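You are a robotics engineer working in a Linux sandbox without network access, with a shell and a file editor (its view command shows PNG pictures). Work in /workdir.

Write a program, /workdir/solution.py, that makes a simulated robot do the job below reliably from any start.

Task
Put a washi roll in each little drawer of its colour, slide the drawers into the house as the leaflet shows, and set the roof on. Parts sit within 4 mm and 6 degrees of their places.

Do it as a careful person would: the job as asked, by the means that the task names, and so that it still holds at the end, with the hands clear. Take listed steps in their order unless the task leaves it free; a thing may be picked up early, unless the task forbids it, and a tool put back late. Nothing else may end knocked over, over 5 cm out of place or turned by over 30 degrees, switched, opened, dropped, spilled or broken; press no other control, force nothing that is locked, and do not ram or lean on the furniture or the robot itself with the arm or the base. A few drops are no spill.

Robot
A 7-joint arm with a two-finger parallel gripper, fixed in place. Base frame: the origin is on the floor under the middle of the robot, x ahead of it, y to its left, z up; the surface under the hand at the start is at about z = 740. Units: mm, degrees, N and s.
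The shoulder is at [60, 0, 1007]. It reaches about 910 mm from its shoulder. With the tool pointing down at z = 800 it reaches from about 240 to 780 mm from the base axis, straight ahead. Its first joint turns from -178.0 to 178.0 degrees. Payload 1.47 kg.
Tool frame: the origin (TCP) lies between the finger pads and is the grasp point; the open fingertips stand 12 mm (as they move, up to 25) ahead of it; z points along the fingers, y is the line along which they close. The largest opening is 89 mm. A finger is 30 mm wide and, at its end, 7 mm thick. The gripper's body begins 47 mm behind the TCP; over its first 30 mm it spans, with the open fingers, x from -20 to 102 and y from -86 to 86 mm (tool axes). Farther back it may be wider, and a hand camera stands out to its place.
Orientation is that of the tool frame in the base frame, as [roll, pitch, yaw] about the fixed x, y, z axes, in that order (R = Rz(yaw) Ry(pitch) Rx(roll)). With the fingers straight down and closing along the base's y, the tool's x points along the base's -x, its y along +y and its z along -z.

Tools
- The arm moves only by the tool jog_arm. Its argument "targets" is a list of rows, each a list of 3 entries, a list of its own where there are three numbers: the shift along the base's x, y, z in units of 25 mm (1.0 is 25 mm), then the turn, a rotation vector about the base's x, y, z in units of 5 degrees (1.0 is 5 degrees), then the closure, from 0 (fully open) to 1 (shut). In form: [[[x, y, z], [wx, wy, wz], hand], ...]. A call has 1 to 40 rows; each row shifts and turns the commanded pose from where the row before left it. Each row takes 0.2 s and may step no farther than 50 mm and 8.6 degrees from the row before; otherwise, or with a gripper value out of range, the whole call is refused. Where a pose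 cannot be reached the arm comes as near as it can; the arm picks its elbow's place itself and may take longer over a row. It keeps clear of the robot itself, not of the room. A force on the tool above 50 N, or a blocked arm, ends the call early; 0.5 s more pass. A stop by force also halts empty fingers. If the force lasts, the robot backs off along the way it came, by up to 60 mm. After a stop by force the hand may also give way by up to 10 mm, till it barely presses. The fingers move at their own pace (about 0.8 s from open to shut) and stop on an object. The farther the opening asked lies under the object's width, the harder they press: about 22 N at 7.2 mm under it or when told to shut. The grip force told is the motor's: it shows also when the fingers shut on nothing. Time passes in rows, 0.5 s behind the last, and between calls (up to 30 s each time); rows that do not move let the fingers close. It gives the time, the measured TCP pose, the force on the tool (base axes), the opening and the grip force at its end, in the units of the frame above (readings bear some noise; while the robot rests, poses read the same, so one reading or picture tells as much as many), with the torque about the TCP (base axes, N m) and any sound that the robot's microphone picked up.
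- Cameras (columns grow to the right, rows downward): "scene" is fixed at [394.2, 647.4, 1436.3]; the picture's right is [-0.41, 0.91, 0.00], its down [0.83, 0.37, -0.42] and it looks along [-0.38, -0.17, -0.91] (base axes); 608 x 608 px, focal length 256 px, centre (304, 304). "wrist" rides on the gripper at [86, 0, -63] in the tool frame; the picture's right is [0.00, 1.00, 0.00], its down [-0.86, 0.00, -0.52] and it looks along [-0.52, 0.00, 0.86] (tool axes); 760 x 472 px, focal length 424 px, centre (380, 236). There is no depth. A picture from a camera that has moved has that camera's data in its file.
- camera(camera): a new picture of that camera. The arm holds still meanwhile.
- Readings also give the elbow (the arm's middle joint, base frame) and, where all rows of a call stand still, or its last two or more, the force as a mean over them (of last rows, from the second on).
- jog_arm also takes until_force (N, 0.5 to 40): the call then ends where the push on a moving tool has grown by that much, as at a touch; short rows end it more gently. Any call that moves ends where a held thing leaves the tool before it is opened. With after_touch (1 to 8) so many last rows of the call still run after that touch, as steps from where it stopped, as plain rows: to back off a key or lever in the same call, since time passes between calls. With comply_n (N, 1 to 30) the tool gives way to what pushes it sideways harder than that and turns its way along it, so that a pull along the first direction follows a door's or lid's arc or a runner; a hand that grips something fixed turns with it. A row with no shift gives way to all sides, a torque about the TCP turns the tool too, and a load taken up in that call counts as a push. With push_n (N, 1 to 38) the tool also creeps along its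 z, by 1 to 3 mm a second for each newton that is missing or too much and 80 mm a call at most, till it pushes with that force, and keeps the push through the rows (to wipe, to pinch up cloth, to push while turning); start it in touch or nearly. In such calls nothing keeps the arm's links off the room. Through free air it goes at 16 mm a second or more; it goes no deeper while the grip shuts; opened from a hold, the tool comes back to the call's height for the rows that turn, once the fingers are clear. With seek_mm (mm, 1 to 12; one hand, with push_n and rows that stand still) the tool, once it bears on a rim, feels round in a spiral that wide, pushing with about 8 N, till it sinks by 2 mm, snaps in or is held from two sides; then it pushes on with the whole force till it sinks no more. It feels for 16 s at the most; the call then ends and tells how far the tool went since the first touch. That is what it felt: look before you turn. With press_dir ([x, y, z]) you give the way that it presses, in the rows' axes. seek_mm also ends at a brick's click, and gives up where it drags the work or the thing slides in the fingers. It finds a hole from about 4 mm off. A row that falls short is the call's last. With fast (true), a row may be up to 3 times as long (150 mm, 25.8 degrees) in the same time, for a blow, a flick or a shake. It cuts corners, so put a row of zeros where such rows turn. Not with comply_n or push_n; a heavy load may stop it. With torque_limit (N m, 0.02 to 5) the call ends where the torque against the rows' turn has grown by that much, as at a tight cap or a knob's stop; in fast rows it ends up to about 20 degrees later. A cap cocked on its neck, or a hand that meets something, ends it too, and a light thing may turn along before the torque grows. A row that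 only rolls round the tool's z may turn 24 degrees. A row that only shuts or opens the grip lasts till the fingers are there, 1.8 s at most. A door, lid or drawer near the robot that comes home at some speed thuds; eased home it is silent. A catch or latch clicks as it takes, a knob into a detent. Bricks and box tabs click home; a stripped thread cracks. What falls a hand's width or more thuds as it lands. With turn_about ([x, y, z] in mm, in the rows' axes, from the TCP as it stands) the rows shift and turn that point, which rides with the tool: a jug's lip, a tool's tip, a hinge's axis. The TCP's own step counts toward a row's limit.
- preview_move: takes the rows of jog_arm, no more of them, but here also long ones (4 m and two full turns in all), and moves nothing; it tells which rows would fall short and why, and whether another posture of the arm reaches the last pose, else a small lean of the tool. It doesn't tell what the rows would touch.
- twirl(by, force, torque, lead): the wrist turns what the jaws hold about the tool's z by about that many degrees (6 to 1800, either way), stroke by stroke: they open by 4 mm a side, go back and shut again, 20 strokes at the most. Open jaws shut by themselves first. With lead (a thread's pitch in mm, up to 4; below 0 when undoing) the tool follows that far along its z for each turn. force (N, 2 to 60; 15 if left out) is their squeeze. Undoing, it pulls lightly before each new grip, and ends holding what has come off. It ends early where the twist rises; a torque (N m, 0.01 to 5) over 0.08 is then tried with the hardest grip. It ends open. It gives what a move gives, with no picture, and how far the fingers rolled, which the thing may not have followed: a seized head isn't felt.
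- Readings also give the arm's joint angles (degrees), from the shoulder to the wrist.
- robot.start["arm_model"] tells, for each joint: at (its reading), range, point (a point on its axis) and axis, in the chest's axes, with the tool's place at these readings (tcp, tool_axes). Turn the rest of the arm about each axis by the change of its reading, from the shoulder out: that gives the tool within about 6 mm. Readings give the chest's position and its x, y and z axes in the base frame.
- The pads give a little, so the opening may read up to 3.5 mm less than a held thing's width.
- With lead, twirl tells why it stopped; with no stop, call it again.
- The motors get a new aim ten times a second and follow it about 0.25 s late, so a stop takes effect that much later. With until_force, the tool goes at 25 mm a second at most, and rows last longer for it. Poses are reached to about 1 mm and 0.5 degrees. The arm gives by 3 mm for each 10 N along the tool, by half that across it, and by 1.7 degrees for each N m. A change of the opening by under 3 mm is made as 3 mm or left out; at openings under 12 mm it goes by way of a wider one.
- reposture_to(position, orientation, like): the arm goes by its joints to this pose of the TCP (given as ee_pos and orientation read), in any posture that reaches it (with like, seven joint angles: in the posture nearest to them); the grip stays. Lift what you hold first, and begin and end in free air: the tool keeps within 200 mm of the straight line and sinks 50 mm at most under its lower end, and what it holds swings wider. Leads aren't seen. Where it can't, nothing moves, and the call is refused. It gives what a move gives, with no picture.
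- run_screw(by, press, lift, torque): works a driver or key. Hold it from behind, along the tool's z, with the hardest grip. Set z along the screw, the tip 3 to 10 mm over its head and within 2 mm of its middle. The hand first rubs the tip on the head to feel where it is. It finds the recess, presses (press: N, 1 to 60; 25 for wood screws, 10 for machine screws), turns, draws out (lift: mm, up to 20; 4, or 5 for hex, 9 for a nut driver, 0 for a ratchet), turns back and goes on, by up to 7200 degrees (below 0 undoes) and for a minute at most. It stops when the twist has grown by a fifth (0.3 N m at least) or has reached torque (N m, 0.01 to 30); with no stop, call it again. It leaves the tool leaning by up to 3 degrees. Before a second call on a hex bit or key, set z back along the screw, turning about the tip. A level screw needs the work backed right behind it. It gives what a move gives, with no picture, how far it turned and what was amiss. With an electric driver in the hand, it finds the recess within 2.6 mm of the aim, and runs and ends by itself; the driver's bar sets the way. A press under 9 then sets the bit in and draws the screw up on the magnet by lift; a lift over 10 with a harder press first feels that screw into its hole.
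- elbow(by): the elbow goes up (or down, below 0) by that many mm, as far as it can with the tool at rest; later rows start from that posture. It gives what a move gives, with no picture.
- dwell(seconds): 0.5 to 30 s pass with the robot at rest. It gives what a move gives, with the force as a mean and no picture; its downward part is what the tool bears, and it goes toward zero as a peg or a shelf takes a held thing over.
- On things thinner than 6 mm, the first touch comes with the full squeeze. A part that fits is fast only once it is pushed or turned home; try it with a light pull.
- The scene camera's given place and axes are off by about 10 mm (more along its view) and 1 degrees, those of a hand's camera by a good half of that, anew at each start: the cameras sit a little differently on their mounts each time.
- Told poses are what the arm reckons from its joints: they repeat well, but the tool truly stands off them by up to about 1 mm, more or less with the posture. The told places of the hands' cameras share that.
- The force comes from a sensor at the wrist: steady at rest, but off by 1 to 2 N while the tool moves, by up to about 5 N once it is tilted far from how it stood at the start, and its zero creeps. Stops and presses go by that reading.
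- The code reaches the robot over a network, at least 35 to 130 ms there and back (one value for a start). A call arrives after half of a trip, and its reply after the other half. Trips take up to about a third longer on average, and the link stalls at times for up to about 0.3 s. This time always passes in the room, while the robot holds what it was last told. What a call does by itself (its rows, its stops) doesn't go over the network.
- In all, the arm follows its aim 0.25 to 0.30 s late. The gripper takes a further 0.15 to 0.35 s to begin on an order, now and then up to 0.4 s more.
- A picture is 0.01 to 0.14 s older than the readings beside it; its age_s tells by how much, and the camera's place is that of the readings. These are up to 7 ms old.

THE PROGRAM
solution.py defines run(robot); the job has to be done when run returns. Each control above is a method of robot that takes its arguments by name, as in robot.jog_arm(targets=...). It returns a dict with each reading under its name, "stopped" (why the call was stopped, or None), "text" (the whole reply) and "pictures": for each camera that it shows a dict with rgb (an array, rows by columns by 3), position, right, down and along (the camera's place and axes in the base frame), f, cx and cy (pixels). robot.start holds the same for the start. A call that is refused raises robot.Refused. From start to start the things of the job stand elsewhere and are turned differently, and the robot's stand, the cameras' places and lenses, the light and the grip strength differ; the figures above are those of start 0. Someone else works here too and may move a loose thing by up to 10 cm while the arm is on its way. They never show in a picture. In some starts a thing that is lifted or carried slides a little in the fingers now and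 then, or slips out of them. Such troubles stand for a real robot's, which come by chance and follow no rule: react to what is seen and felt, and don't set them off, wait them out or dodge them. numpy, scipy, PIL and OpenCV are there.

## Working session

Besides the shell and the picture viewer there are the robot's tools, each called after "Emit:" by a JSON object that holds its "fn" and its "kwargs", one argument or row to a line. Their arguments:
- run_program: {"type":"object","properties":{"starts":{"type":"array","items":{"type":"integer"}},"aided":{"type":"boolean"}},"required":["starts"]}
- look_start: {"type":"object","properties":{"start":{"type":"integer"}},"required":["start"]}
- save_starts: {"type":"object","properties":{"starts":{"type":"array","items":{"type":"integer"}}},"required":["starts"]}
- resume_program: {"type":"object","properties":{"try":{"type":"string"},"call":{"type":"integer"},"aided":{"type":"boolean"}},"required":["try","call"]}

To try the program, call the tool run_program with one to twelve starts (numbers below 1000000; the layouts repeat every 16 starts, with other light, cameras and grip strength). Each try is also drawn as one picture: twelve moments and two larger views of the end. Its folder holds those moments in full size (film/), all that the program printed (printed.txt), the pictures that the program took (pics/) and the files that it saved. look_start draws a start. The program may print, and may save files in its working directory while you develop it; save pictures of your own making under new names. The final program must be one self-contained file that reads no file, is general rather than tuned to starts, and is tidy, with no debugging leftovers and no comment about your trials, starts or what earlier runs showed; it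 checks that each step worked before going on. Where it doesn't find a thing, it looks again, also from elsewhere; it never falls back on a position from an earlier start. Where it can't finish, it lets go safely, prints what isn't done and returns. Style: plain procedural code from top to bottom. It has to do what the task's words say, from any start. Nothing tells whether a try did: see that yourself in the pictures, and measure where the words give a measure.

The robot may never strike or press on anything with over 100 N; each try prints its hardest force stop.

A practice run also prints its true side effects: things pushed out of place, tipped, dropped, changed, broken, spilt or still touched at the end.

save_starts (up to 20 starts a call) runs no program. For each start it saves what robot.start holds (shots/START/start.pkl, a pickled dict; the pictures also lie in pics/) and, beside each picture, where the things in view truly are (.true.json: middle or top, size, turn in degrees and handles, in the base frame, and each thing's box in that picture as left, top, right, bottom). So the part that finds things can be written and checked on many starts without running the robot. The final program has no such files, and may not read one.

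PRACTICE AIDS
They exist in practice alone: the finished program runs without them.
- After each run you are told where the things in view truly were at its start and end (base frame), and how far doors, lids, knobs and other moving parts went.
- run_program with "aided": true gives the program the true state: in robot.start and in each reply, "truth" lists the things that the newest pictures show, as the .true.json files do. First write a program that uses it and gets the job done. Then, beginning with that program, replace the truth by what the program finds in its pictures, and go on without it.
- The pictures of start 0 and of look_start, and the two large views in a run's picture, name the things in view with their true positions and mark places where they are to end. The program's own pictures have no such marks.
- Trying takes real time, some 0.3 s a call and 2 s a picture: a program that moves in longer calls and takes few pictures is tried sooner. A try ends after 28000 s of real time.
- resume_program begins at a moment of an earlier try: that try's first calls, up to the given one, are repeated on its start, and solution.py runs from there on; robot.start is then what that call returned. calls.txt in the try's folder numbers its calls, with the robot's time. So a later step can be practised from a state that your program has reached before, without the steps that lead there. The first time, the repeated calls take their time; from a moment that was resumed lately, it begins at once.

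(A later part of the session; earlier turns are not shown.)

```bash
cd /workdir/dev; cat p2_fit.py
```

```text
# ---------------------------------------------------------------- fitting models to pictures

def camera_pose(picture):
    pose = shift(picture["position"])
    pose[:3, :3] = Rotation.from_matrix(np.column_stack([picture[axis] for axis in ("right", "down", "along")])).as_matrix()
    return pose


def make_view(picture, told, mount, fingers):
    """A picture with its camera's pose and the boxes of the fingers in front of it."""
    rgb = cv2.GaussianBlur(picture["rgb"].astype(np.float32), (0, 0), 0.7)
    return {"rgb": rgb, "log": np.log(rgb + 12), "told": told, "pose": told @ mount, "fingers": fingers,
            "f": picture["f"], "centre": np.array([picture["cx"], picture["cy"]]) - 0.5}


def in_picture(view, uv):
    return (np.abs(uv - view["centre"]) < view["centre"] - 3).all(-1)


def pixels(view, points):
    """Where points of the base frame lie in the picture."""
    q = at(inv(view["pose"]), points)
    return np.where(q[..., 2:] > 20, view["centre"] + view["f"] * q[..., :2] / np.maximum(q[..., 2:], 20), -99.0)


def sample(image, uv):
    """The image's values at the pixels uv (any shape), zero outside it."""
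    flat = np.zeros(((uv[..., 0].size // 512 + 1) * 512, 2), np.float32)
    flat[:uv[..., 0].size] = uv.reshape(-1, 2)
    values = cv2.remap(image, flat.reshape(-1, 512, 2), None, cv2.INTER_LINEAR)
    return values.reshape(len(flat), -1)[:uv[..., 0].size].reshape(uv.shape[:-1] + image.shape[2:])


def in_sight(view, points, boxes):
    """Which points show in the picture, hidden neither by the fingers nor by these boxes."""
    shown = in_picture(view, pixels(view, points))
    if not shown.any():
        return shown
    for unit in inv(np.concatenate([boxes, view["fingers"]])):
        start = at(unit, points)
        ray = at(unit, view["pose"][:3, 3]) - start + 1e-9
        size = 1 - 0.2 * norm(unit[:3, :3], axis=1)
        enter, leave = np.sort([(-size - start) / ray, (size - start) / ray], axis=0)
        shown &= np.minimum(leave.min(1), 1) < np.maximum(enter.max(1), 0)
    return shown


def facing_edges(view, thing):
    """The thing's edge points on faces that the camera sees, and the colour change due at each."""
    rows = EDGES[thing["kind"], thing["colour"]]
    to_eye = at(inv(thing["pose"]), view["pose"][:3, 3]) - rows[:, 0]
    to_eye /= norm(to_eye, axis=1, keepdims=True)
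    change = np.where(((to_eye * rows[:, 3]).sum(1) < 0)[:, None], rows[:, 4], rows[:, 5])
    keep = ((to_eye * rows[:, 2]).sum(1) > 0.05) & change.any(1)
    return rows[keep], change[keep]


def match_edges(view, thing, others, reach):
    """Pairs the thing's visible edge points with the picture's edges within reach (pixels).
    Gives the points, their normals in the picture, how far off the edge is, and which have one."""
    pose = thing["pose"]
    rows, change = facing_edges(view, thing)
    keep = in_sight(view, at(pose, rows[:, 0]), np.concatenate([boxes_of(thing), others]))
    rows, change = rows[keep], change[keep]
    points = at(pose, rows[:, 0])
    uv = pixels(view, points)
    along = pixels(view, at(pose, rows[:, 0] + np.cross(rows[:, 1], rows[:, 2]))) - uv
    along /= norm(along, axis=1, keepdims=True) + 1e-9
    across = along[:, ::-1] * (1, -1)
    steps = np.arange(-reach - 1, reach + 1.1, 0.5)
    lines = uv[:, None] + steps[:, None] * across[:, None]
    profile = np.mean([sample(view["rgb"], lines + k * along[:, None]) for k in (-1, 0, 1)], axis=0)
    slope = norm(profile[:, 2:] - profile[:, :-2], axis=2)
    key = (np.log(profile + 12) * change[:, None]).sum(2)
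    key, steps = (key[:, 2:] - key[:, :-2])[:, 1:-1], steps[2:-2]
    before, here, after = slope[:, :-2], slope[:, 1:-1], slope[:, 2:]
    peak = (here > before) & (here >= after) & (here > 1.5 + 0.02 * profile[:, 2:-2].mean(2)) & (key > 0.015)
    merit = np.where(peak, np.sqrt(np.abs(key)) * np.exp(-(steps / reach) ** 2), 0)
    best = np.arange(len(points)), merit.argmax(1)
    bend = np.minimum(before[best] - 2 * here[best] + after[best], -1e-6)
    return points, across, steps[best[1]] + 0.25 * (before[best] - after[best]) / bend, merit.any(1)


def pixel_rates(view, points, across):
    """How fast the points move along their normals in the picture as they move in the base frame."""
    q = at(inv(view["pose"]), points)
    rates = np.column_stack([across, -(across * q[:, :2]).sum(1) / q[:, 2]]) * view["f"] / q[:, 2:]
    return rates @ view["pose"][:3, :3].T


def pose_rates(frame, points, rates):
    """The same for a shift and a turn of the points about this frame, in its axes."""
    rates = rates @ frame[:3, :3]
    return np.column_stack([rates, np.radians(np.cross(at(inv(frame), points), rates))])


def robust_step(rates, offsets, blur, strayed, spread, reach):
    """A least-squares step that discounts stray edges and is held by what is known beforehand."""
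    step, stiffness = np.zeros(len(spread)), 1 / np.square(spread)
    for _ in range(4):
        weight = 1 / (1 + ((offsets - rates @ step) / (0.25 * reach)) ** 2) / (0.4 * blur) ** 2
        step = np.linalg.solve(rates.T * weight @ rates + np.diag(stiffness),
                               rates.T @ (weight * offsets) - stiffness * strayed)
    return step


def support(view, thing, others):
    """The share of the thing's visible edge points that lie on the picture's edges, and the share
    of its edge points that are visible."""
    offsets, found = match_edges(view, thing, others, 2)[2:]
    return (np.sum(found / (1 + (offsets / 0.9) ** 4)) / max(len(found), 25),
            len(found) / max(len(facing_edges(view, thing)[0]), 1))


def fit(view, thing, others, spread, reaches=(7, 5, 3, 2, 1.5)):
    """The thing, moved till its edges lie on the picture's; spread tells how far each of its six
    coordinates may be off."""
    centre = shift(MIDDLE[thing["kind"]])
    fitted, strayed = dict(thing), np.zeros(6)
    for reach in reaches:
        points, across, offsets, found = match_edges(view, fitted, others, reach)
        rates = pose_rates(fitted["pose"] @ centre, points, pixel_rates(view, points, across))
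        step = robust_step(rates[found], offsets[found], reach, strayed, spread, reach)
        fitted["pose"] = fitted["pose"] @ centre @ shift(step[:3]) @ turn(step[3:]) @ inv(centre)
        strayed += step
    fitted["support"], fitted["shown"] = support(view, fitted, others)
    return fitted


def fit_mount(views, house, mount):
    """The camera's offset from its told place that makes all views agree on one house.
    Each view may also be off a little by itself, as the arm is in each posture. Gives the offset,
    the house's pose and each view's support."""
    house, slips = dict(house), np.zeros((len(views), 3))
    spread = np.r_[30, 30, 1.5, 0.05, 0.05, 10, 10, 10, 10, 1.5, 1.5, 1.5, np.full(slips.size, 0.15)]
    strayed = np.r_[np.zeros(6), mount[:3, 3], turn_of(mount), slips.ravel()]
    for reach in (36, 30, 24, 20, 16, 12, 9, 7, 5, 4, 3, 2, 1.5, 1.5):
        all_rates, all_offsets = [], []
        for view, own in zip(views, np.eye(len(views))):
            view = dict(view, pose=shift(own @ slips) @ view["told"] @ mount)
            points, across, offsets, found = match_edges(view, house, NO_BOXES, reach)
            rates = pixel_rates(view, points, across)
            all_rates.append(np.hstack([pose_rates(house["pose"], points, rates),
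                                        -pose_rates(view["pose"], points, rates), -np.kron(own, rates)])[found])
            all_offsets.append(offsets[found])
        step = robust_step(np.vstack(all_rates), np.concatenate(all_offsets), reach, strayed, spread, reach)
        house["pose"] = house["pose"] @ shift(step[:3]) @ turn(step[3:6])
        mount = mount @ shift(step[6:9]) @ turn(step[9:12])
        slips += step[12:].reshape(-1, 3)
        strayed += step
    return mount, house["pose"], [support(dict(view, pose=shift(slip) @ view["told"] @ mount), house, NO_BOXES)[0]
                                  for view, slip in zip(views, slips)]
```

```bash
cd /workdir/dev; cat p3_find.py
```

```text
# ---------------------------------------------------------------- finding the parts

SEARCH = {"roll": (3, [0]), "drawer": (4, range(0, 180, 12)), "roof": (6, range(0, 180, 8)),
          "house": (7, range(0, 180, 9)), "leaflet": (16, range(-130, -49, 5))}
SPREAD = {"roll": (3, 3, 2, 8, 8, 0.01), "drawer": (3, 3, 2, 4, 4, 5), "roof": (4, 4, 2, 2, 2, 4),
          "house": (4, 4, 0.6, 0.1, 0.1, 3)}
UNCALIBRATED = (15, 15, 15, 1.5, 1.5, 5)


def coloured(view, colour):
    """A mask of the pixels that have this colour."""
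    red, blue = (view["log"][..., k] - view["log"][..., 1] for k in (0, 2))
    if colour == "teal":
        return red < -0.35
    if colour == "yellow":
        return (blue < -0.45) & (red < 0.5)
    if colour == "pink":
        return (red + blue > 0.2) & (red < 0.7)
    if colour == "red":
        return red > 0.7
    return (blue > -0.2) & (np.abs(red) < 0.12) & (view["rgb"][..., 2] > 140)


def boxes_but(things, *left_out):
    return np.concatenate([NO_BOXES] + [boxes_of(t) for t in things
                                        if t["pose"] is not None and all(t is not other for other in left_out)])


def outline_scores(view, thing, places, yaws, margin):
    """How well the thing's outline stands out when it is set upright at each place and yaw."""
    rows = EDGES[thing["kind"], thing["colour"]]
    rows = rows[rows[:, 4].any(1)][::2]
    outward = rows[:, 2] + rows[:, 3] - 0.5 * rows[:, 1]
    outward *= margin / norm(outward, axis=1, keepdims=True)
    scores = []
    for yaw in yaws:
        spin = turn(yaw * Z)
        points, face, beyond, out = (at(spin, v) for v in (rows[:, 0], rows[:, 2], rows[:, 3], outward))
        eye = view["pose"][:3, 3] - places
        outline = (eye @ face.T > (points * face).sum(1)) & (eye @ beyond.T < (points * beyond).sum(1))
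        which, row = np.nonzero(outline)
        inside, outside = (pixels(view, places[which] + points[row] + k * out[row]) for k in (-1, 1))
        shown = in_picture(view, inside) & in_picture(view, outside)
        contrast = ((sample(view["log"], inside) - sample(view["log"], outside)) * rows[row, 4]).sum(1)
        scores.append(np.bincount(which, shown * np.clip(contrast / 0.22 - 0.15, 0, 1), len(places))
                      / np.bincount(which, shown + 0.25, len(places)).clip(1))
    return np.array(scores)


def places_to_try(view, thing, others, step):
    """Places on the table where the picture has the thing's colour and no known thing hides it."""
    eye, level = view["pose"][:3, 3], TABLE + (0 if thing["kind"] in ("house", "leaflet") else 5)
    span = np.arange(-560, 561, step)
    places = np.array(np.meshgrid(eye[0] + span, eye[1] + span, level)).reshape(3, -1).T
    places = places[np.abs(norm(places[:, :2] - SHOULDER[:2], axis=1) - 550) < 400]
    probes = places + {"roll": 12, "drawer": 15, "roof": 35, "house": 95, "leaflet": 20}[thing["kind"]] * Z
    mask = coloured(view, thing["colour"]).astype(np.float32)
    width, share = {"roll": (25, 0.02), "drawer": (15, 0.3), "leaflet": (41, 0.05)}.get(thing["kind"], (21, 0.8))
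    keep = sample(cv2.blur(mask, (width, width)), pixels(view, probes)) > share
    if thing["kind"] == "roll":
        ring = probes[:, None] + circle(12, 0)[::4]
        keep = sample(mask, pixels(view, ring)).mean(1) > 0.45
    return places[keep][in_sight(view, probes[keep], others)]


def best_fit(view, thing, others, spread=None):
    """A fit from the thing's pose; where that fits poorly, one that reaches farther or starts leaning."""
    spread = spread or SPREAD[thing["kind"]]
    if spread == UNCALIBRATED:
        return fit(view, thing, others, spread, (24, 20, 16, 12, 9, 7, 5, 3, 2))
    best = fit(view, thing, others, spread)
    if best["support"] < 0.7:
        best = max(best, fit(view, thing, others, spread, (16, 12, 9, 7, 5, 3, 2, 1.5)), key=lambda t: t["support"])
    lean = {"roll": 18, "drawer": 10}.get(thing["kind"])
    if lean and best["support"] < 0.85 and best["shown"] > 0.3:
        top = shift(2 * MIDDLE[thing["kind"]])
        upright = shift(at(best["pose"], top[:3, 3])) @ turn(yaw_of(best["pose"]) * Z)
        for axis in (X, Y, -X, -Y):
            trial = fit(view, dict(thing, pose=upright @ turn(lean * axis) @ inv(top)), others, spread)
            best = trial if trial["support"] > best["support"] + 0.03 else best
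    return best


def search(view, thing, others, spread=None):
    """The best place for such a thing in the picture, or None."""
    step, yaws = SEARCH[thing["kind"]]
    yaws = np.array(yaws) + (bearing(view["pose"][:3, 3]) if thing["kind"] == "leaflet" else 0)
    places = places_to_try(view, thing, others, step)
    if len(places) == 0:
        return None
    scores = outline_scores(view, thing, places, yaws, 0.8 * step)
    for _ in range(6 if thing["kind"] == "house" else 3):
        yaw, place = np.unravel_index(scores.argmax(), scores.shape)
        if scores[yaw, place] < 0.3:
            return None
        near = places[place] + np.array(list(itertools.product(range(-3, 4), range(-3, 4), [0]))) * step / 3
        finer = yaws[yaw] + np.ptp(yaws) / len(yaws) * np.linspace(-1, 1, 7)
        k, n = np.unravel_index(outline_scores(view, thing, near, finer, 0.45 * step).argmax(), (7, 49))
        found = max((best_fit(view, dict(thing, pose=shift(near[n]) @ turn((finer[k] + end) * Z)), others, spread)
                     for end in ((0, 180) if thing["kind"] == "house" else (0,))), key=lambda t: t["support"])
        if found["support"] > 0.65 and found["shown"] > (0.35 if thing["kind"] == "leaflet" else 0.5):
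            return found
        scores[:, norm(places - places[place], axis=1) < 5 * step] = 0
    return None


def knob_contrast(view, pose, others):
    """How much a knob stands out at this end of a drawer, or None if its place is hidden."""
    spots = [at(pose, [[x + dx, y, 13] for dx in (-3, -1, 1, 3) for y in (-34, -32, -30)]) for x in (0, -13, 13)]
    if not in_sight(view, spots[0], np.concatenate([pose @ BOXES["drawer"][:1], others])).all():
        return None
    knob, left, right = (sample(view["rgb"], pixels(view, points)) for points in spots)
    wooden = np.mean((knob[:, 0] > 1.08 * knob[:, 1]) & (knob[:, 1] > 1.1 * knob[:, 2]) & (knob[:, 1] < 2 * knob[:, 2]))
    return wooden * min(norm(knob - side.mean(0), axis=1).mean() for side in (left, right))


def face_knob_forward(view, drawer, others):
    """Weighs up which end has the knob, and turns the drawer's pose round if it is the other."""
    weight = (150 / norm(middle(drawer) - view["pose"][:3, 3])) ** 2
    for sign, end in ((1, np.eye(4)), (-1, turn(180 * Z))):
        contrast = knob_contrast(view, drawer["pose"] @ end, others)
        if contrast is not None:
            drawer["knob"] += sign * weight * (min(contrast, 40) - 14)
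    if drawer["knob"] < 0:
        drawer["pose"], drawer["knob"] = drawer["pose"] @ turn(180 * Z), -drawer["knob"]


def still_there(view, thing, others):
    """Whether the thing's colour shows where it was last seen."""
    kind = thing["kind"]
    probes = at(thing["pose"], circle({"roll": 12.5}.get(kind, 16), {"house": 95}.get(kind, 2 * MIDDLE[kind][2])))
    probes = probes[in_sight(view, probes, others)]
    return len(probes) < 16 or sample(coloured(view, thing["colour"]).astype(np.float32), pixels(view, probes)).mean() > 0.7


def follow(things):
    """Moves the things that are held or lie in others along with what bears them."""
    for thing in things:
        if thing["parent"] is not None:
            thing["pose"] = None if thing["parent"]["pose"] is None else thing["parent"]["pose"] @ thing["seat"]


def borne_by(things, bearer):
    direct = [thing for thing in things if thing["parent"] is bearer]
    return direct + [thing for one in direct for thing in borne_by(things, one)]


def attach(thing, parent, pose):
    thing.update(pose=pose, parent=parent, seat=None if parent is None else inv(parent["pose"]) @ pose)


def lose(thing, things):
    thing.update(last=thing["pose"], pose=None, parent=None, seen=False)
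    follow(things)


def missing(things, kind, colour):
    return [t for t in things if (t["kind"], t["colour"]) == (kind, colour) and t["pose"] is None and t["parent"] is None]


def colour_at(view, points):
    """The colour that most of these points have in the picture, or None."""
    shares = [sample(coloured(view, colour).astype(np.float32), pixels(view, points)).mean() for colour in COLOURS]
    return COLOURS[np.argmax(shares)] if max(shares) > 0.5 else None


def look_into(view, drawer, things, others):
    """Checks whether a roll lies flat in the drawer, going by its white core."""
    walls, known = np.concatenate([drawer["pose"] @ WALLS, others]), borne_by(things, drawer)
    if not in_sight(view, at(drawer["pose"], circle(11, 17)), walls).all():
        return
    cores = (fit(view, dict(drawer, kind="core", pose=drawer["pose"] @ shift(x, y, 2)), walls, (3, 3, 0.7, 2, 2, 0.01))
             for x in (0, -3, 3) for y in (0, -3.5, 3.5, -7, 7))
    core = next((core for core in cores if core["support"] > 0.6), None)
    if core:
        for roll in known or missing(things, "roll", colour_at(view, at(core["pose"], circle(12.7, 15))))[:1]:
            attach(roll, drawer, core["pose"])
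            roll["seen"] = True
    elif known and norm(middle(drawer) - view["pose"][:3, 3]) < 230:
        lose(known[0], things)


def check_thing(view, thing, things):
    """Measures a thing anew if the picture shows it well, or counts it as lost if it is gone."""
    others = boxes_but(things, thing, *[t for t in borne_by(things, thing) if t["kind"] == "roll"])
    agreed, shown = support(view, thing, others)
    distance = norm(middle(thing) - view["pose"][:3, 3])
    if shown < 0.3 or distance > 600:
        return
    if agreed > 0.6 and (shown < 0.5 or distance > 1.4 * thing["distance"]):
        thing["seen"] = True
        return
    fitted = best_fit(view, thing, others)
    if fitted["support"] > 0.62 and fitted["shown"] > 0.3:
        thing.update(pose=fitted["pose"], seen=True, distance=distance)
        follow(things)
    elif not still_there(view, thing, others) or (shown > 0.6 and distance < 250):
        lose(thing, things)


def seek_missing(view, things, kind, colour):
    """Searches the picture for the things of this sort whose places aren't known."""
    while wanted := missing(things, kind, colour):
        found = search(view, wanted[0], boxes_but(things))
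        if found is None or any(t["pose"] is not None and norm(middle(t) - middle(found)) < 22 for t in things):
            return
        thing = min(wanted, key=lambda t: 1e3 if t["last"] is None else norm(t["last"][:3, 3] - middle(found)))
        if thing["last"] is not None and thing["last"][:3, 1] @ found["pose"][:3, 1] < 0:
            found["pose"] = found["pose"] @ turn(180 * Z)
        thing.update(pose=found["pose"], seen=True, knob=0.0, distance=norm(middle(found) - view["pose"][:3, 3]))
        follow(things)


def update_things(view, things):
    """Checks all loose things that the picture should show, and looks for those that are missing."""
    for thing in things[1:]:
        thing["seen"] = False
        if thing["parent"] is None and thing["pose"] is not None:
            check_thing(view, thing, things)
    for kind, colour in dict.fromkeys((t["kind"], t["colour"]) for t in things[1:]):
        seek_missing(view, things, kind, colour)
    for drawer in [t for t in things if t["kind"] == "drawer" and t["seen"]]:
        others = boxes_but(things, drawer, *borne_by(things, drawer))
        face_knob_forward(view, drawer, others)
        if borne_by(things, drawer) or any(missing(things, "roll", colour) for colour in COLOURS):
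            look_into(view, drawer, things, others)
    follow(things)


def read_pattern(view, leaflet):
    """The drawers' colours in the leaflet's picture of the finished house, by row from the bottom
    and by column from the left, or None if they don't come out as three of each colour."""
    cells = list(itertools.product(range(3), range(3)))
    patches = at(leaflet["pose"] @ SHEET,
                 [[[-64.5 + 29.5 * column + dx, 40.5 + 14.7 * row - 5.6 * column - 0.19 * dx + dy, 0]
                   for dx in (-10, -8, -6, 6, 8, 10) for dy in (-3, 0, 3)] for row, column in cells])
    shades = np.median(sample(view["log"], pixels(view, patches)), axis=1)
    keys = (shades - shades.mean(0)) @ np.transpose([TINT[colour] for colour in COLOURS])
    clear = keys.max(1).min() > 0.1 and in_sight(view, patches.reshape(-1, 3), NO_BOXES).all()
    if clear and list(np.bincount(keys.argmax(1))) == [3, 3, 3]:
        return {cell: COLOURS[k] for cell, k in zip(cells, keys.argmax(1))}
    return None


def list_things():
    names = [("leaflet", "cream"), ("house", "cream"), ("roof", "red")]
    names += [(kind, colour) for kind in ("drawer", "roll") for colour in COLOURS for _ in range(3)]
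    return [{"kind": kind, "colour": colour, "pose": None, "last": None, "parent": None, "seat": None,
             "seen": False, "distance": np.inf, "knob": 0.0, "picks": 0, "moves": 0} for kind, colour in names]
```

```bash
cd /workdir/dev; cat p4_move.py
```

```text
# ---------------------------------------------------------------- moving the arm

CRUISE = 905.0
WIDEST = 88.8
DOWN = turn(180 * X)
LENS = np.array([86.4, 0.0, -62.6])
SIGHT = np.array([-0.518, 0.0, 0.856])
TABLE_TOP = box(-1500, 1500, -1500, 1500, 600, TABLE)[None]
PALM = [box(-22, 22, -52, 52, -75, -47), box(-37, 37, -52, 52, -140, -75), box(-55, -25, -20, 20, -125, -75),
        box(68, 104, -18, 18, -90, -45), box(30, 85, -10, 10, -135, -85), box(-50, 50, -62, 62, -300, -140)]
FINGER_SEEN = ((0, 18, 7.7), (18, 45, 13.5), (45, 60, 28))
FINGER_FELT = ((0, 5, 10), (5, 12, 13.5), (12, 20, 17), (20, 45, 22), (45, 60, 28))
EASY_POSTURE = np.array([-33.0, 3, 34, 112, -2, 65, 2])


def tips_ahead(opening):
    """How far the fingertips stand ahead of the TCP; they swing forward as they close."""
    return np.sqrt(55 ** 2 - (opening / 2 - 9) ** 2) - 29.8


def finger_boxes(opening, shape=FINGER_SEEN):
    tip, pad = tips_ahead(opening), opening / 2
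    finger = [box(-15, 15, pad, pad + thick, tip - end, tip - start) for start, end, thick in shape]
    finger.append(box(-15, 15, 0, pad + 42, -70, tip - 60))
    return np.array(finger + [turn(180 * Z) @ part for part in finger])


def hand_boxes(opening):
    return np.concatenate([PALM, finger_boxes(opening, FINGER_FELT)])


def gap(these, those):
    """The room between two sets of boxes, up to 50 mm; below zero they overlap."""
    apart = these[:, None, :3, 3] - those[None, :, :3, 3]
    sizes = [norm(boxes[:, :3, :3], axis=(1, 2)) for boxes in (these, those)]
    i, j = np.nonzero(norm(apart, axis=2) < sizes[0][:, None] + sizes[1] + 50)
    a, b = these[i, :3, :3].swapaxes(1, 2), those[j, :3, :3].swapaxes(1, 2)
    axes = np.concatenate([a, b, np.cross(a[:, :, None], b[:, None]).reshape(-1, 9, 3)], axis=1)
    axes /= norm(axes, axis=2, keepdims=True) + 1e-9
    extent = np.abs(axes @ np.concatenate([a, b], axis=1).swapaxes(1, 2)).sum(2)
    return (np.abs((axes * apart[i, j][:, None]).sum(2)) - extent).max(1).min(initial=50)


def room(rig, pose, opening, *left_out):
    """The room that the hand, with what it holds, has from all other things at this pose."""
    held = borne_by(rig["things"], rig["hand"])
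    load = inv(rig["hand"]["pose"]) @ boxes_but(held)
    return gap(pose @ np.concatenate([hand_boxes(opening), load]),
               np.concatenate([TABLE_TOP, boxes_but(rig["things"], *held, *left_out)]))


def reach_left(pose):
    """How much farther from the shoulder the wrist could be."""
    along = pose[:3, 2]
    flange = pose[:3, 3] - 247 * along - SHOULDER
    across = flange - (flange @ along) * along
    return 632 - norm(flange - 76 * across / norm(across))


def require(condition, trouble):
    if not condition:
        raise RuntimeError(trouble)


def name_of(thing):
    return thing["kind"] if thing["colour"] not in COLOURS else f"{thing['colour']} {thing['kind']}"


def load_of(rig):
    return next((thing for thing in rig["things"] if thing["parent"] is rig["hand"]), None)


def gripping(rig):
    return rig["reply"]["grasp_force"] > 0.7 and rig["reply"]["opening"] > 5


def note(rig, reply):
    """Takes in the robot's readings. The arm stops up to half a millimetre off the pose that it was
    aimed at, so rows go on from that aim, unless the arm was stopped or fell short."""
    pose = shift(reply["ee_pos"])
    pose[:3, :3] = Rotation.from_euler("xyz", reply["orientation"], degrees=True).as_matrix()
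    rig["reply"], rig["hand"]["pose"] = reply, pose
    if reply.get("stopped") or norm((pose - rig["aim"])[:3, 3]) > 3 or norm(turn_of(inv(pose) @ rig["aim"])) > 2:
        rig["aim"] = pose
    follow(rig["things"])
    load = load_of(rig)
    if load and (not gripping(rig) or "left the tool" in str(reply["stopped"])):
        lose(load, rig["things"])
        require(False, f"the {name_of(load)} slipped out of the fingers")


def rows_through(rig, poses):
    return [[list((b - a)[:3, 3] / 25), list(turn_of(b @ inv(a)) / 5), rig["closure"]]
            for a, b in zip([rig["aim"]] + poses, poses)]


def part_way(start, goal, share):
    return shift(share * (goal - start)[:3, 3]) @ start @ turn(share * turn_of(inv(start) @ goal))


def straight(start, goal, step):
    count = int(max(norm((goal - start)[:3, 3]), 5 * norm(turn_of(inv(start) @ goal))) / step) + 1
    return [part_way(start, goal, k / count) for k in range(1, count + 1)]


def pass_through(rig, poses, **limits):
    """Runs through the poses and comes to rest; false if the arm was stopped or fell short."""
    for first in range(0, len(poses), 37):
        part = poses[first:first + 37]
        reply = rig["robot"].jog_arm(targets=rows_through(rig, part + part[-1:] * 3), **limits)
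        rig["aim"] = part[-1]
        note(rig, reply)
        if rig["reply"]["stopped"] or norm((rig["hand"]["pose"] - part[-1])[:3, 3]) > 6:
            return False
    return True


def glide(rig, *goals, step=20, **limits):
    """Moves on straight lines from goal to goal."""
    starts = (rig["aim"],) + goals
    return pass_through(rig, [pose for a, b in zip(starts, goals) for pose in straight(a, b, step)], **limits)


def set_fingers(rig, opening):
    closure = 1 - float(np.clip(opening / WIDEST, 0, 1))
    if closure != rig["closure"]:
        rig["closure"] = closure
        pass_through(rig, [rig["aim"]] * 2)


def arm_coordinates(pose):
    """Radius, bearing and height of the tool, the roll of the wrist, and the tool's tilt in its own axes."""
    level = Rotation.from_matrix((pose @ DOWN)[:3, :3]).as_quat()
    yaw = np.degrees(2 * np.arctan2(level[2], level[3]))
    place = pose[:3, 3]
    return np.r_[radius(place), bearing(place), place[2], wrap(bearing(place) - yaw),
                 turn_of(DOWN @ turn(-yaw * Z) @ pose)[:2]]


def arm_pose(coordinates):
    """The pose at these coordinates, drawn in as far as it is out of reach."""
    r, angle, z, roll = coordinates[:4]
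    pose = shift(polar(r, angle, z)) @ pointing_down(angle - roll) @ turn(np.r_[coordinates[4:], 0])
    while reach_left(pose) < 0 and r > 300:
        r -= 2
        pose[:3, 3] = polar(r, angle, z)
    return pose


def sweep(start, corners, step):
    """Closely spaced poses from the start along a line of arm coordinates."""
    poses = [start]
    for a, b in zip(corners, corners[1:]):
        change = b - a
        length = max(norm([change[0], np.radians(change[1]) * max(a[0], b[0]), change[2]]),
                     4 * (abs(change[1] - change[3]) + norm(change[4:])))
        for u in np.linspace(0, 1, int(np.ceil(length / step - 0.01)) + 1)[1:]:
            poses += straight(poses[-1], arm_pose(a + u * change), 42)
    return poses[1:] or [start]


def over_table(rig, point, margin):
    return cv2.pointPolygonTest(rig["table"], (float(point[0]), float(point[1])), True) > margin


def detours(rig, start, end):
    """Ways past the house's corners that stay over the table, the shortest first."""
    corners = [corner for corner in at(rig["house"]["pose"], oblong(135, 105, 0)) if over_table(rig, corner, -15)]
    ways = [way for count in range(3) for way in itertools.permutations(corners, count)]
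    return sorted(ways, key=lambda way: norm(np.diff([start, *way, end], axis=0)[:, :2], axis=1).sum())


def routes(rig, goal):
    """Ways to the goal, the best first. A load goes low and slowly, so that it falls softly if it
    slips. The tool is tilted little while it rolls, so that the wrist doesn't flip over."""
    here, load = rig["hand"]["pose"], load_of(rig)
    step = 22 if load else 34
    start, end = arm_coordinates(here), arm_coordinates(goal)
    start[3] += 360 * round((rig["reply"]["joint angles"][6] - start[3]) / 360)
    rolls = sorted((roll for roll in end[3] + np.array([-360, 0, 360]) if abs(roll) < 192),
                   key=lambda roll: abs(roll - start[3]) + 20 * max(abs(roll) - 172, 0))
    if abs(rolls[0] - start[3]) < 25 and (norm((goal - here)[:3, 3]) < 130 or min(start[2], end[2]) > CRUISE):
        yield sweep(here, [start, np.r_[end[:3], rolls[0], end[4:]]], step)
    plans = [(CRUISE, (), r) for r in (None, 500, 420, 580)]
    if load and rig["house"]["pose"] is not None and (load is rig["roof"] or rig["roof"]["pose"] is not None):
        plans[:0] = [(TABLE + clear + start[2] - load["pose"][2, 3], way, None)
                     for clear in (42, 58) for way in detours(rig, here[:3, 3], goal[:3, 3])]
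    for (height, way, r), end[3] in itertools.product(plans, rolls):
        legs = []
        for low in (start, end):
            high = np.r_[low[:2], height if load and height < CRUISE else max(low[2], height), low[3:]]
            upright = np.r_[r or low[0], high[1:4], low[4:] * min(1, 16 / (norm(low[4:]) + 1e-9))]
            clear_of_mast = [np.r_[r, min(low[1], 95), high[2], np.clip(low[3], -150, 60), upright[4:]]] if r else []
            legs.append([low, high, upright] + clear_of_mast)
        between = [np.r_[radius(corner), bearing(corner), (legs[0][-1] * (1 - u) + legs[1][-1] * u)[2:]]
                   for corner, u in zip(way, np.linspace(0, 1, len(way) + 2)[1:])]
        yield sweep(here, legs[0] + between + legs[1][::-1], step)


def near_mast(pose, limit):
    return bearing(pose[:3, 3]) > 100 and radius(pose[:3, 3]) < limit


def head_for(rig, goals, down=0):
    """Goes to the first of the goals to which there is a way that is clear of all known things and
    that the arm can follow, and from which it can go so far down. Gives that goal's number, or None."""
    here, opening = rig["hand"]["pose"], rig["reply"]["opening"]
    for number, goal in enumerate(goals):
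        if reach_left(goal) < 0 or room(rig, goal, opening) < 1.5:
            continue
        margin = min(8, room(rig, here, opening) - 1, room(rig, goal, opening) - 1)
        limit = min(420, radius(here[:3, 3]) - 10, radius(goal[:3, 3]) - 10)
        clear = (poses for poses in routes(rig, goal)
                 if not any(near_mast(pose, limit) for pose in poses) and all(room(rig, pose, opening) > margin for pose in poses))
        for poses in itertools.islice(clear, 12):
            outline = poses[::-(len(poses) // 39 + 1)][::-1] + [raised(goal, -down)]
            if "every row" in rig["robot"].preview_move(targets=rows_through(rig, outline))["text"]:
                require(pass_through(rig, poses), "the arm was stopped on its way")
                rig["aim"] = part_way(rig["aim"], rig["hand"]["pose"], 0.25)
                return number
    return None


def straighten(rig):
    """Turns the arm's elbow back if it has swung to the side on which it meets the camera's mast."""
    if rig["reply"]["joint angles"][2] > 8:
        return False
    angle = np.clip(bearing(rig["hand"]["pose"][:3, 3]), -95, 95)
    parked = arm_pose([480, angle, 1000, 0, 0, 0])
    if head_for(rig, [parked]) is None:
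        glide(rig, raised(rig["hand"]["pose"], parked[2, 3] - rig["hand"]["pose"][2, 3]))
    note(rig, rig["robot"].reposture_to(position=list(parked[:3, 3]), orientation=[180, 0, float(angle)],
                                        like=list(EASY_POSTURE + angle * np.eye(7)[0])))
    return True


def travel(rig, *goals, down=0):
    """Heads for the first goal that can be reached, if need be from an easier posture."""
    number = head_for(rig, goals, down)
    return head_for(rig, goals, down) if number is None and goals and straighten(rig) else number


def aimed_at(target, yaw, pitch, distance):
    """The tool's pose from which the camera sees the target in the middle of its picture."""
    return shift(target) @ pointing_down(yaw, pitch) @ shift(-LENS - distance * SIGHT)
```

```bash
cd /workdir/dev; cat p5_look.py p6_hand.py
```

```text
# ---------------------------------------------------------------- looking round

def take_view(rig):
    tool, picture = rig["hand"]["pose"], rig["robot"].camera(camera="wrist")["pictures"]["wrist"]
    fingers = tool @ finger_boxes(rig["reply"]["opening"] + (3.5 if gripping(rig) else 0))
    return make_view(picture, tool @ rig.setdefault("camera", inv(tool) @ camera_pose(picture)), rig["mount"], fingers)


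def look(rig):
    view = take_view(rig)
    update_things(view, rig["things"])
    return view


def overview(rig, angles, pitches, r=530):
    """Takes the camera high over the table to each bearing, and there to each pitch."""
    for k, angle in enumerate(dict.fromkeys(np.clip(angles, -110, 108))):
        for pitch in pitches[::(-1) ** k]:
            if travel(rig, aimed_at(polar(r, angle, 1160), angle, pitch, 0)) is not None:
                yield angle


def read_leaflet(rig):
    """Looks for the leaflet, faces it and reads which colour goes where."""
    leaflet = rig["leaflet"]
    for _ in overview(rig, bearing(middle(rig["house"])) + np.array([10, 40, -20, 70, -50]), (70,)):
        found = search(take_view(rig), leaflet, NO_BOXES, UNCALIBRATED)
        for r in (530, 470) if found else ():
            place = polar(r, bearing(middle(found)), 1160)
            ahead = middle(found) - place
            pitch = np.degrees(np.arctan2(norm(ahead[:2]), -ahead[2])) + 26
            if travel(rig, aimed_at(place, bearing(place), pitch, 0)) is not None:
                view = take_view(rig)
                faced = search(view, leaflet, NO_BOXES, UNCALIBRATED)
                pattern = faced and faced["shown"] > 0.6 and read_pattern(view, faced)
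                if pattern:
                    leaflet["pose"] = faced["pose"]
                    return pattern
    return None


def find_house(rig):
    start = bearing(rig["hand"]["pose"][:3, 3])
    for _ in overview(rig, start + np.array([0, 35, 70, -35, -70, -105, 105]), (22, 45)):
        found = search(take_view(rig), rig["house"], NO_BOXES, UNCALIBRATED)
        if found:
            rig["house"]["pose"] = found["pose"]
            return True
    return False


def calibrate(rig):
    """Finds how the camera sits on its mount, and which side of the house is its front, from
    pictures of the house taken from all round."""
    house, views = rig["house"], []
    centre = middle(house)
    for roll, first_pitch in ((150, -15), (90, 20), (30, -15), (-30, 30), (-90, -15), (-150, 10)):
        poses = [aimed_at(centre, bearing(centre) - roll, pitch, 240) for pitch in range(first_pitch, 45, 10)]
        if travel(rig, *poses) is not None:
            views.append(take_view(rig))
    if len(views) < 4:
        return False
    guesses = [shift(*centre[:2], TABLE) @ turn((yaw_of(house["pose"]) + end) * Z) for end in (0, 180)]
    mount, pose, agreed = max((fit_mount(views, dict(house, pose=guess), rig["mount"]) for guess in guesses),
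                              key=lambda result: np.mean(result[2]))
    if min(agreed) < 0.5 or np.mean(agreed) < 0.72:
        return False
    rig["mount"], rig["middle"] = mount, bearing(centre)
    house.update(pose=pose, distance=240)
    return True


def survey(rig, wanted):
    """Looks over the table, from ever new places, till all these things are found."""
    for r, offset in ((530, 0), (440, 17), (600, -12)):
        for _ in overview(rig, rig["middle"] + offset + np.array([-38, 0, 35, 70]), (45, 15), r):
            look(rig)
            if all(thing["pose"] is not None for thing in wanted):
                return True
    return False


def look_at(rig, place, distance):
    """Checks the things round a place from this far off."""
    poses = [aimed_at(place, bearing(place) + roll, pitch, distance) for roll in (0, 60, -60, 120) for pitch in (30, 20, 40, 10)]
    if travel(rig, *poses) is not None:
        look(rig)


def find(rig, thing):
    """Makes sure that the thing's place is known: looks round where it last was, then everywhere."""
    for distance in (330, 250, 430):
        if thing["pose"] is None and thing["last"] is not None:
            look_at(rig, np.r_[thing["last"][:2, 3], TABLE], distance)
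    require(thing["pose"] is not None or survey(rig, [thing]), f"the {name_of(thing)} can't be found")


def learn_the_table(rig):
    """Finds the house, reads the leaflet, calibrates the camera and finds all the parts.
    The places where parts lie flat, and those between them, are kept for setting things aside."""
    things = rig["things"]
    if "middle" not in rig:
        require(find_house(rig), "the house can't be found")
        rig["pattern"] = rig["pattern"] or read_leaflet(rig)
        require(rig["pattern"], "the leaflet can't be read")
        require(calibrate(rig), "the pictures of the house don't agree")
    require(survey(rig, things), "not all the parts can be found")
    flat = [t for t in things[3:] if lean_of(t["pose"]) < 6]
    rig["places"] = [(a["pose"] + b["pose"])[:3, 3] / 2 for a, b in itertools.combinations_with_replacement(flat, 2)
                     if a["kind"] == b["kind"]]
    rig["table"] = cv2.convexHull(np.float32([t["pose"][:2, 3] for t in things]))


# ---------------------------------------------------------------- taking things and putting them down

HOVER = 65.0
SQUEEZE = {"roll": 8, "drawer": 3.5, "roof": 5}
RELEASE = {"roll": 8, "drawer": 5, "roof": 8}
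HELD = {"roll": (1.5, 1.5, 1.5, 4, 4, 0.01), "drawer": (0.5, 0.5, 0.5, 1, 0.5, 0.5), "roof": (1.5, 1, 1.5, 1, 2, 1)}


def grasp_at(point, yaw, pitch, width, cost=0.0, slide=0.0, askew=0.0):
    """A grasp, with the fingertips' edge through the point of the thing: the tool's pose in the
    thing's frame, and the thing's in the tool's once the fingers have squared it up."""
    tool, square = (shift(point) @ pointing_down(yaw, pitch) @ turn(a * X) @ shift(slide, 0, -tips_ahead(width))
                    for a in (askew, 0))
    return {"tool": tool, "seat": inv(square), "width": width, "cost": cost + abs(pitch) / 8 + abs(askew) / 2,
            "span": width / np.cos(np.radians(askew)) + abs(askew) / 2}


ROLL_GRASPS = [grasp_at(7.5 * Z, yaw, pitch, 30, slide=slide) for yaw in range(0, 360, 15)
               for pitch, slide in ((0, 0), (12, 0), (-12, 0), (24, 5), (-24, -5), (34, 8))]
FRONT_GRASPS = [grasp_at((0, -22, 10), -90, pitch, 42, cost) for pitch, cost in ((-15, -4), (-8, -1.5), (0, 0))]
DRAWER_GRASPS = [grasp_at((x, y, 10 + abs(pitch) / 8), yaw + end, pitch, width, cost)
                 for x, y, yaw, width, cost in ((0, 0, 90, 42, 0), (0, -18, 90, 42, 1), (0, 18, 90, 42, 1),
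                                                (-22.5, 0, 0, 50, 4), (22.5, 0, 0, 50, 4))
                 for end in (0, 180) for pitch in (0, 12, -12, 24)]
ROOF_GRASPS = [grasp_at(22 * Z, yaw, pitch, 57.2, askew=askew) for yaw in (0, 180)
               for pitch in (0, 10, -10, 20, -20, 30) for askew in (0, 5, -5, 10, -10, 15, -15)]
GRASPS = {"roll": ROLL_GRASPS, "drawer": DRAWER_GRASPS, "roof": ROOF_GRASPS}


def awkwardness(rig, tool, opening, *left_out):
    """How ill the hand would stand at this pose and above it; infinite if it can't."""
    reach = min(reach_left(tool), reach_left(raised(tool, HOVER)))
    lean = lean_of(tool @ DOWN)
    if reach < 2 or lean > 42:
        return np.inf
    free = gap(tool @ hand_boxes(opening), boxes_but(rig["things"], *left_out))
    if free < 1 or gap(tool @ hand_boxes(opening), TABLE_TOP) < 1.5:
        return np.inf
    roll = abs(arm_coordinates(tool)[3])
    return max(8 - free, 0) + lean / 10 + roll / 90 + max(roll - 150, 0) / 10 + max(15 - reach, 0) / 5


def easiest(rig, tools, opening, *left_out):
    ranked = sorted((awkwardness(rig, tool, opening, *left_out), k) for k, tool in enumerate(tools))
    return [tools[k] for ill, k in ranked if ill < np.inf]


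def with_contents(rig, thing):
    return [thing] + borne_by(rig["things"], thing)


def rank_grasps(rig, thing, grasps, serves, *left_out):
    """The grasps that the hand has room for and that serve the purpose, the best first."""
    ranked, left_out = [], with_contents(rig, thing) + list(left_out)
    for grasp in grasps:
        ill, opening = min((awkwardness(rig, thing["pose"] @ grasp["tool"], grasp["span"] + spare, *left_out) + cost,
                            grasp["span"] + spare) for spare, cost in ((14, 0), (8, 1.5), (5, 4)))
        if ill < np.inf:
            ranked.append(dict(grasp, cost=grasp["cost"] + ill, opening=opening))
    return list(itertools.islice((g for g in sorted(ranked, key=lambda g: g["cost"]) if serves(g["seat"])), 8))


def has_moved(thing, pose, by):
    return (thing["pose"] is None or norm(middle(thing) - middle(dict(thing, pose=pose))) > by
            or norm(turn_of(inv(pose) @ thing["pose"])) > 2 * by)


def let_go(rig, thing):
    """Opens the fingers a little and counts the thing as loose where it is."""
    attach(thing, None, thing["pose"])
    thing["distance"] = np.inf
    set_fingers(rig, rig["width"] + RELEASE[thing["kind"]])


def check_hold(rig, thing):
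    """Takes a picture and measures in it how the held thing sits in the fingers.
    A drawer gives in the grip, so its model is narrowed to the opening."""
    view, spread = take_view(rig), np.array(HELD[thing["kind"]])
    squeezed = thing["kind"] == "drawer" and rig["width"] == 42
    squeeze = np.diag([min(rig["reply"]["opening"], 42) / 42 if squeezed else 1, 1, 1, 1])
    model = dict(thing, pose=thing["pose"] @ squeeze)
    held = fit(view, model, NO_BOXES, spread)
    if held["support"] < 0.8:
        tool = rig["hand"]["pose"] @ shift(0, 0, 15)
        trials = [fit(view, dict(model, pose=tool @ turn(angle * Y) @ inv(tool) @ model["pose"]), NO_BOXES, 4 * spread)
                  for angle in (-12, -9, -6, -3, 3, 6, 9, 12)]
        trials.append(fit(view, model, NO_BOXES, 6 * spread, (24, 18, 12, 9, 7, 5, 3, 2, 1.5)))
        slid = max(trials, key=lambda trial: trial["support"])
        held = slid if slid["support"] > held["support"] + 0.03 else held
    require(held["support"] > 0.5, f"the {name_of(thing)} doesn't sit right in the fingers")
    attach(thing, rig["hand"], held["pose"] @ inv(squeeze))
    follow(rig["things"])
    update_things(view, rig["things"])
    return view


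def pick(rig, thing, grasps, serves):
    """Takes the thing and lifts it, checking on the way down that it still lies there."""
    thing["picks"] += 1
    contents = len(with_contents(rig, thing))
    ranked = rank_grasps(rig, thing, grasps, serves)
    number = travel(rig, *[raised(thing["pose"] @ grasp["tool"], HOVER) for grasp in ranked], down=HOVER)
    require(number is not None, f"the {name_of(thing)} can't be taken as it lies")
    grasp = ranked[number]
    set_fingers(rig, grasp["opening"])
    for height in (HOVER if thing["kind"] == "roof" else 30, 0):
        planned = thing["pose"]
        look(rig)
        require(thing["seen"] and not has_moved(thing, planned, 8), f"the {name_of(thing)} isn't where it was")
        require(len(with_contents(rig, thing)) == contents, f"the {name_of(thing)} doesn't hold what it should")
        tool = thing["pose"] @ grasp["tool"]
        require(awkwardness(rig, tool, grasp["opening"] - 2, *with_contents(rig, thing)) < np.inf, "something is in the way")
        require(glide(rig, raised(tool, height), step=10, until_force=6), "the fingers met something")
    rig["width"] = grasp["width"]
    set_fingers(rig, grasp["width"] - SQUEEZE[thing["kind"]])
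    require(gripping(rig) and abs(rig["reply"]["opening"] - grasp["width"] + 1) < 3, f"the fingers missed the {name_of(thing)}")
    attach(thing, rig["hand"], rig["hand"]["pose"] @ (grasp["seat"] if thing["kind"] == "roof" else
                                                     inv(rig["hand"]["pose"]) @ thing["pose"]))
    glide(rig, raised(rig["hand"]["pose"], 38), step=12)
    check_hold(rig, thing)


def loose(rig, kind):
    return [thing for thing in rig["things"] if thing["kind"] == kind and thing["parent"] is None]


def forecourt(rig):
    """The space in front of the house that the hand needs to bring the drawers in."""
    return rig["house"]["pose"] @ box(-100, 100, -125, HOUSE_FACE, 0, HOUSE_TOP)[None]


def free_places(rig, thing):
    """Poses on the table, the nearest first, where the thing would stand free and handy."""
    taken = np.concatenate([boxes_but(rig["things"], *with_contents(rig, thing)), forecourt(rig)])
    places = sorted(rig["places"], key=lambda place: norm(place - thing["pose"][:3, 3]) + abs(radius(place) - 500))
    poses = (shift(place) @ turn((bearing(place) + yaw) * Z) for place in places for yaw in (0, 45, 135, 180))
    return list(itertools.islice((pose for pose in poses if gap(boxes_of(thing, pose), taken) > 24 and (
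        thing["kind"] != "drawer" or awkwardness(rig, pose @ FRONT_GRASPS[0]["tool"], 56, *with_contents(rig, thing)) < 5)), 16))


def put_down(rig, thing):
    """Sets the held thing on a free place or, if none can be reached, straight down."""
    opening = rig["width"] + RELEASE[thing["kind"]]
    find(rig, rig["house"])
    for _ in range(3):
        tools = easiest(rig, [pose @ inv(thing["seat"]) for pose in free_places(rig, thing)], opening, *with_contents(rig, thing))
        number = travel(rig, *[raised(tool, 40) for tool in tools], down=40)
        if number is None:
            break
        look(rig)
        if room(rig, raised(tools[number], 10), opening) > 0:
            break
    glide(rig, raised(rig["hand"]["pose"], TABLE - thing["pose"][2, 3]), step=8, until_force=3)
    let_go(rig, thing)
    glide(rig, raised(rig["hand"]["pose"], 50))
    look(rig)
    if not thing["seen"] and thing["pose"] is not None:
        lose(thing, rig["things"])


def make_room(rig, wanted, blockers=()):
    """Moves one thing to a free place: a blocker, or else a wanted thing or a neighbour of one."""
    apart = [(min(gap(boxes_of(thing), boxes_of(one)) for one in wanted), thing) for kind in GRASPS for thing in loose(rig, kind)]
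    near = [thing for room_left, thing in sorted(apart, key=lambda pair: pair[0]) if room_left < 45]
    for thing in sorted(list(blockers) + near, key=lambda t: t["moves"]):
        places = free_places(rig, thing)

        def serves(seat):
            return easiest(rig, [pose @ inv(seat) for pose in places], 60, *with_contents(rig, thing))

        if thing["moves"] < 3 and rank_grasps(rig, thing, GRASPS[thing["kind"]], serves):
            pick(rig, thing, GRASPS[thing["kind"]], serves)
            thing["moves"] += 1
            put_down(rig, thing)
            return
    require(False, f"there is no way to get at the {name_of(wanted[0])}")
```

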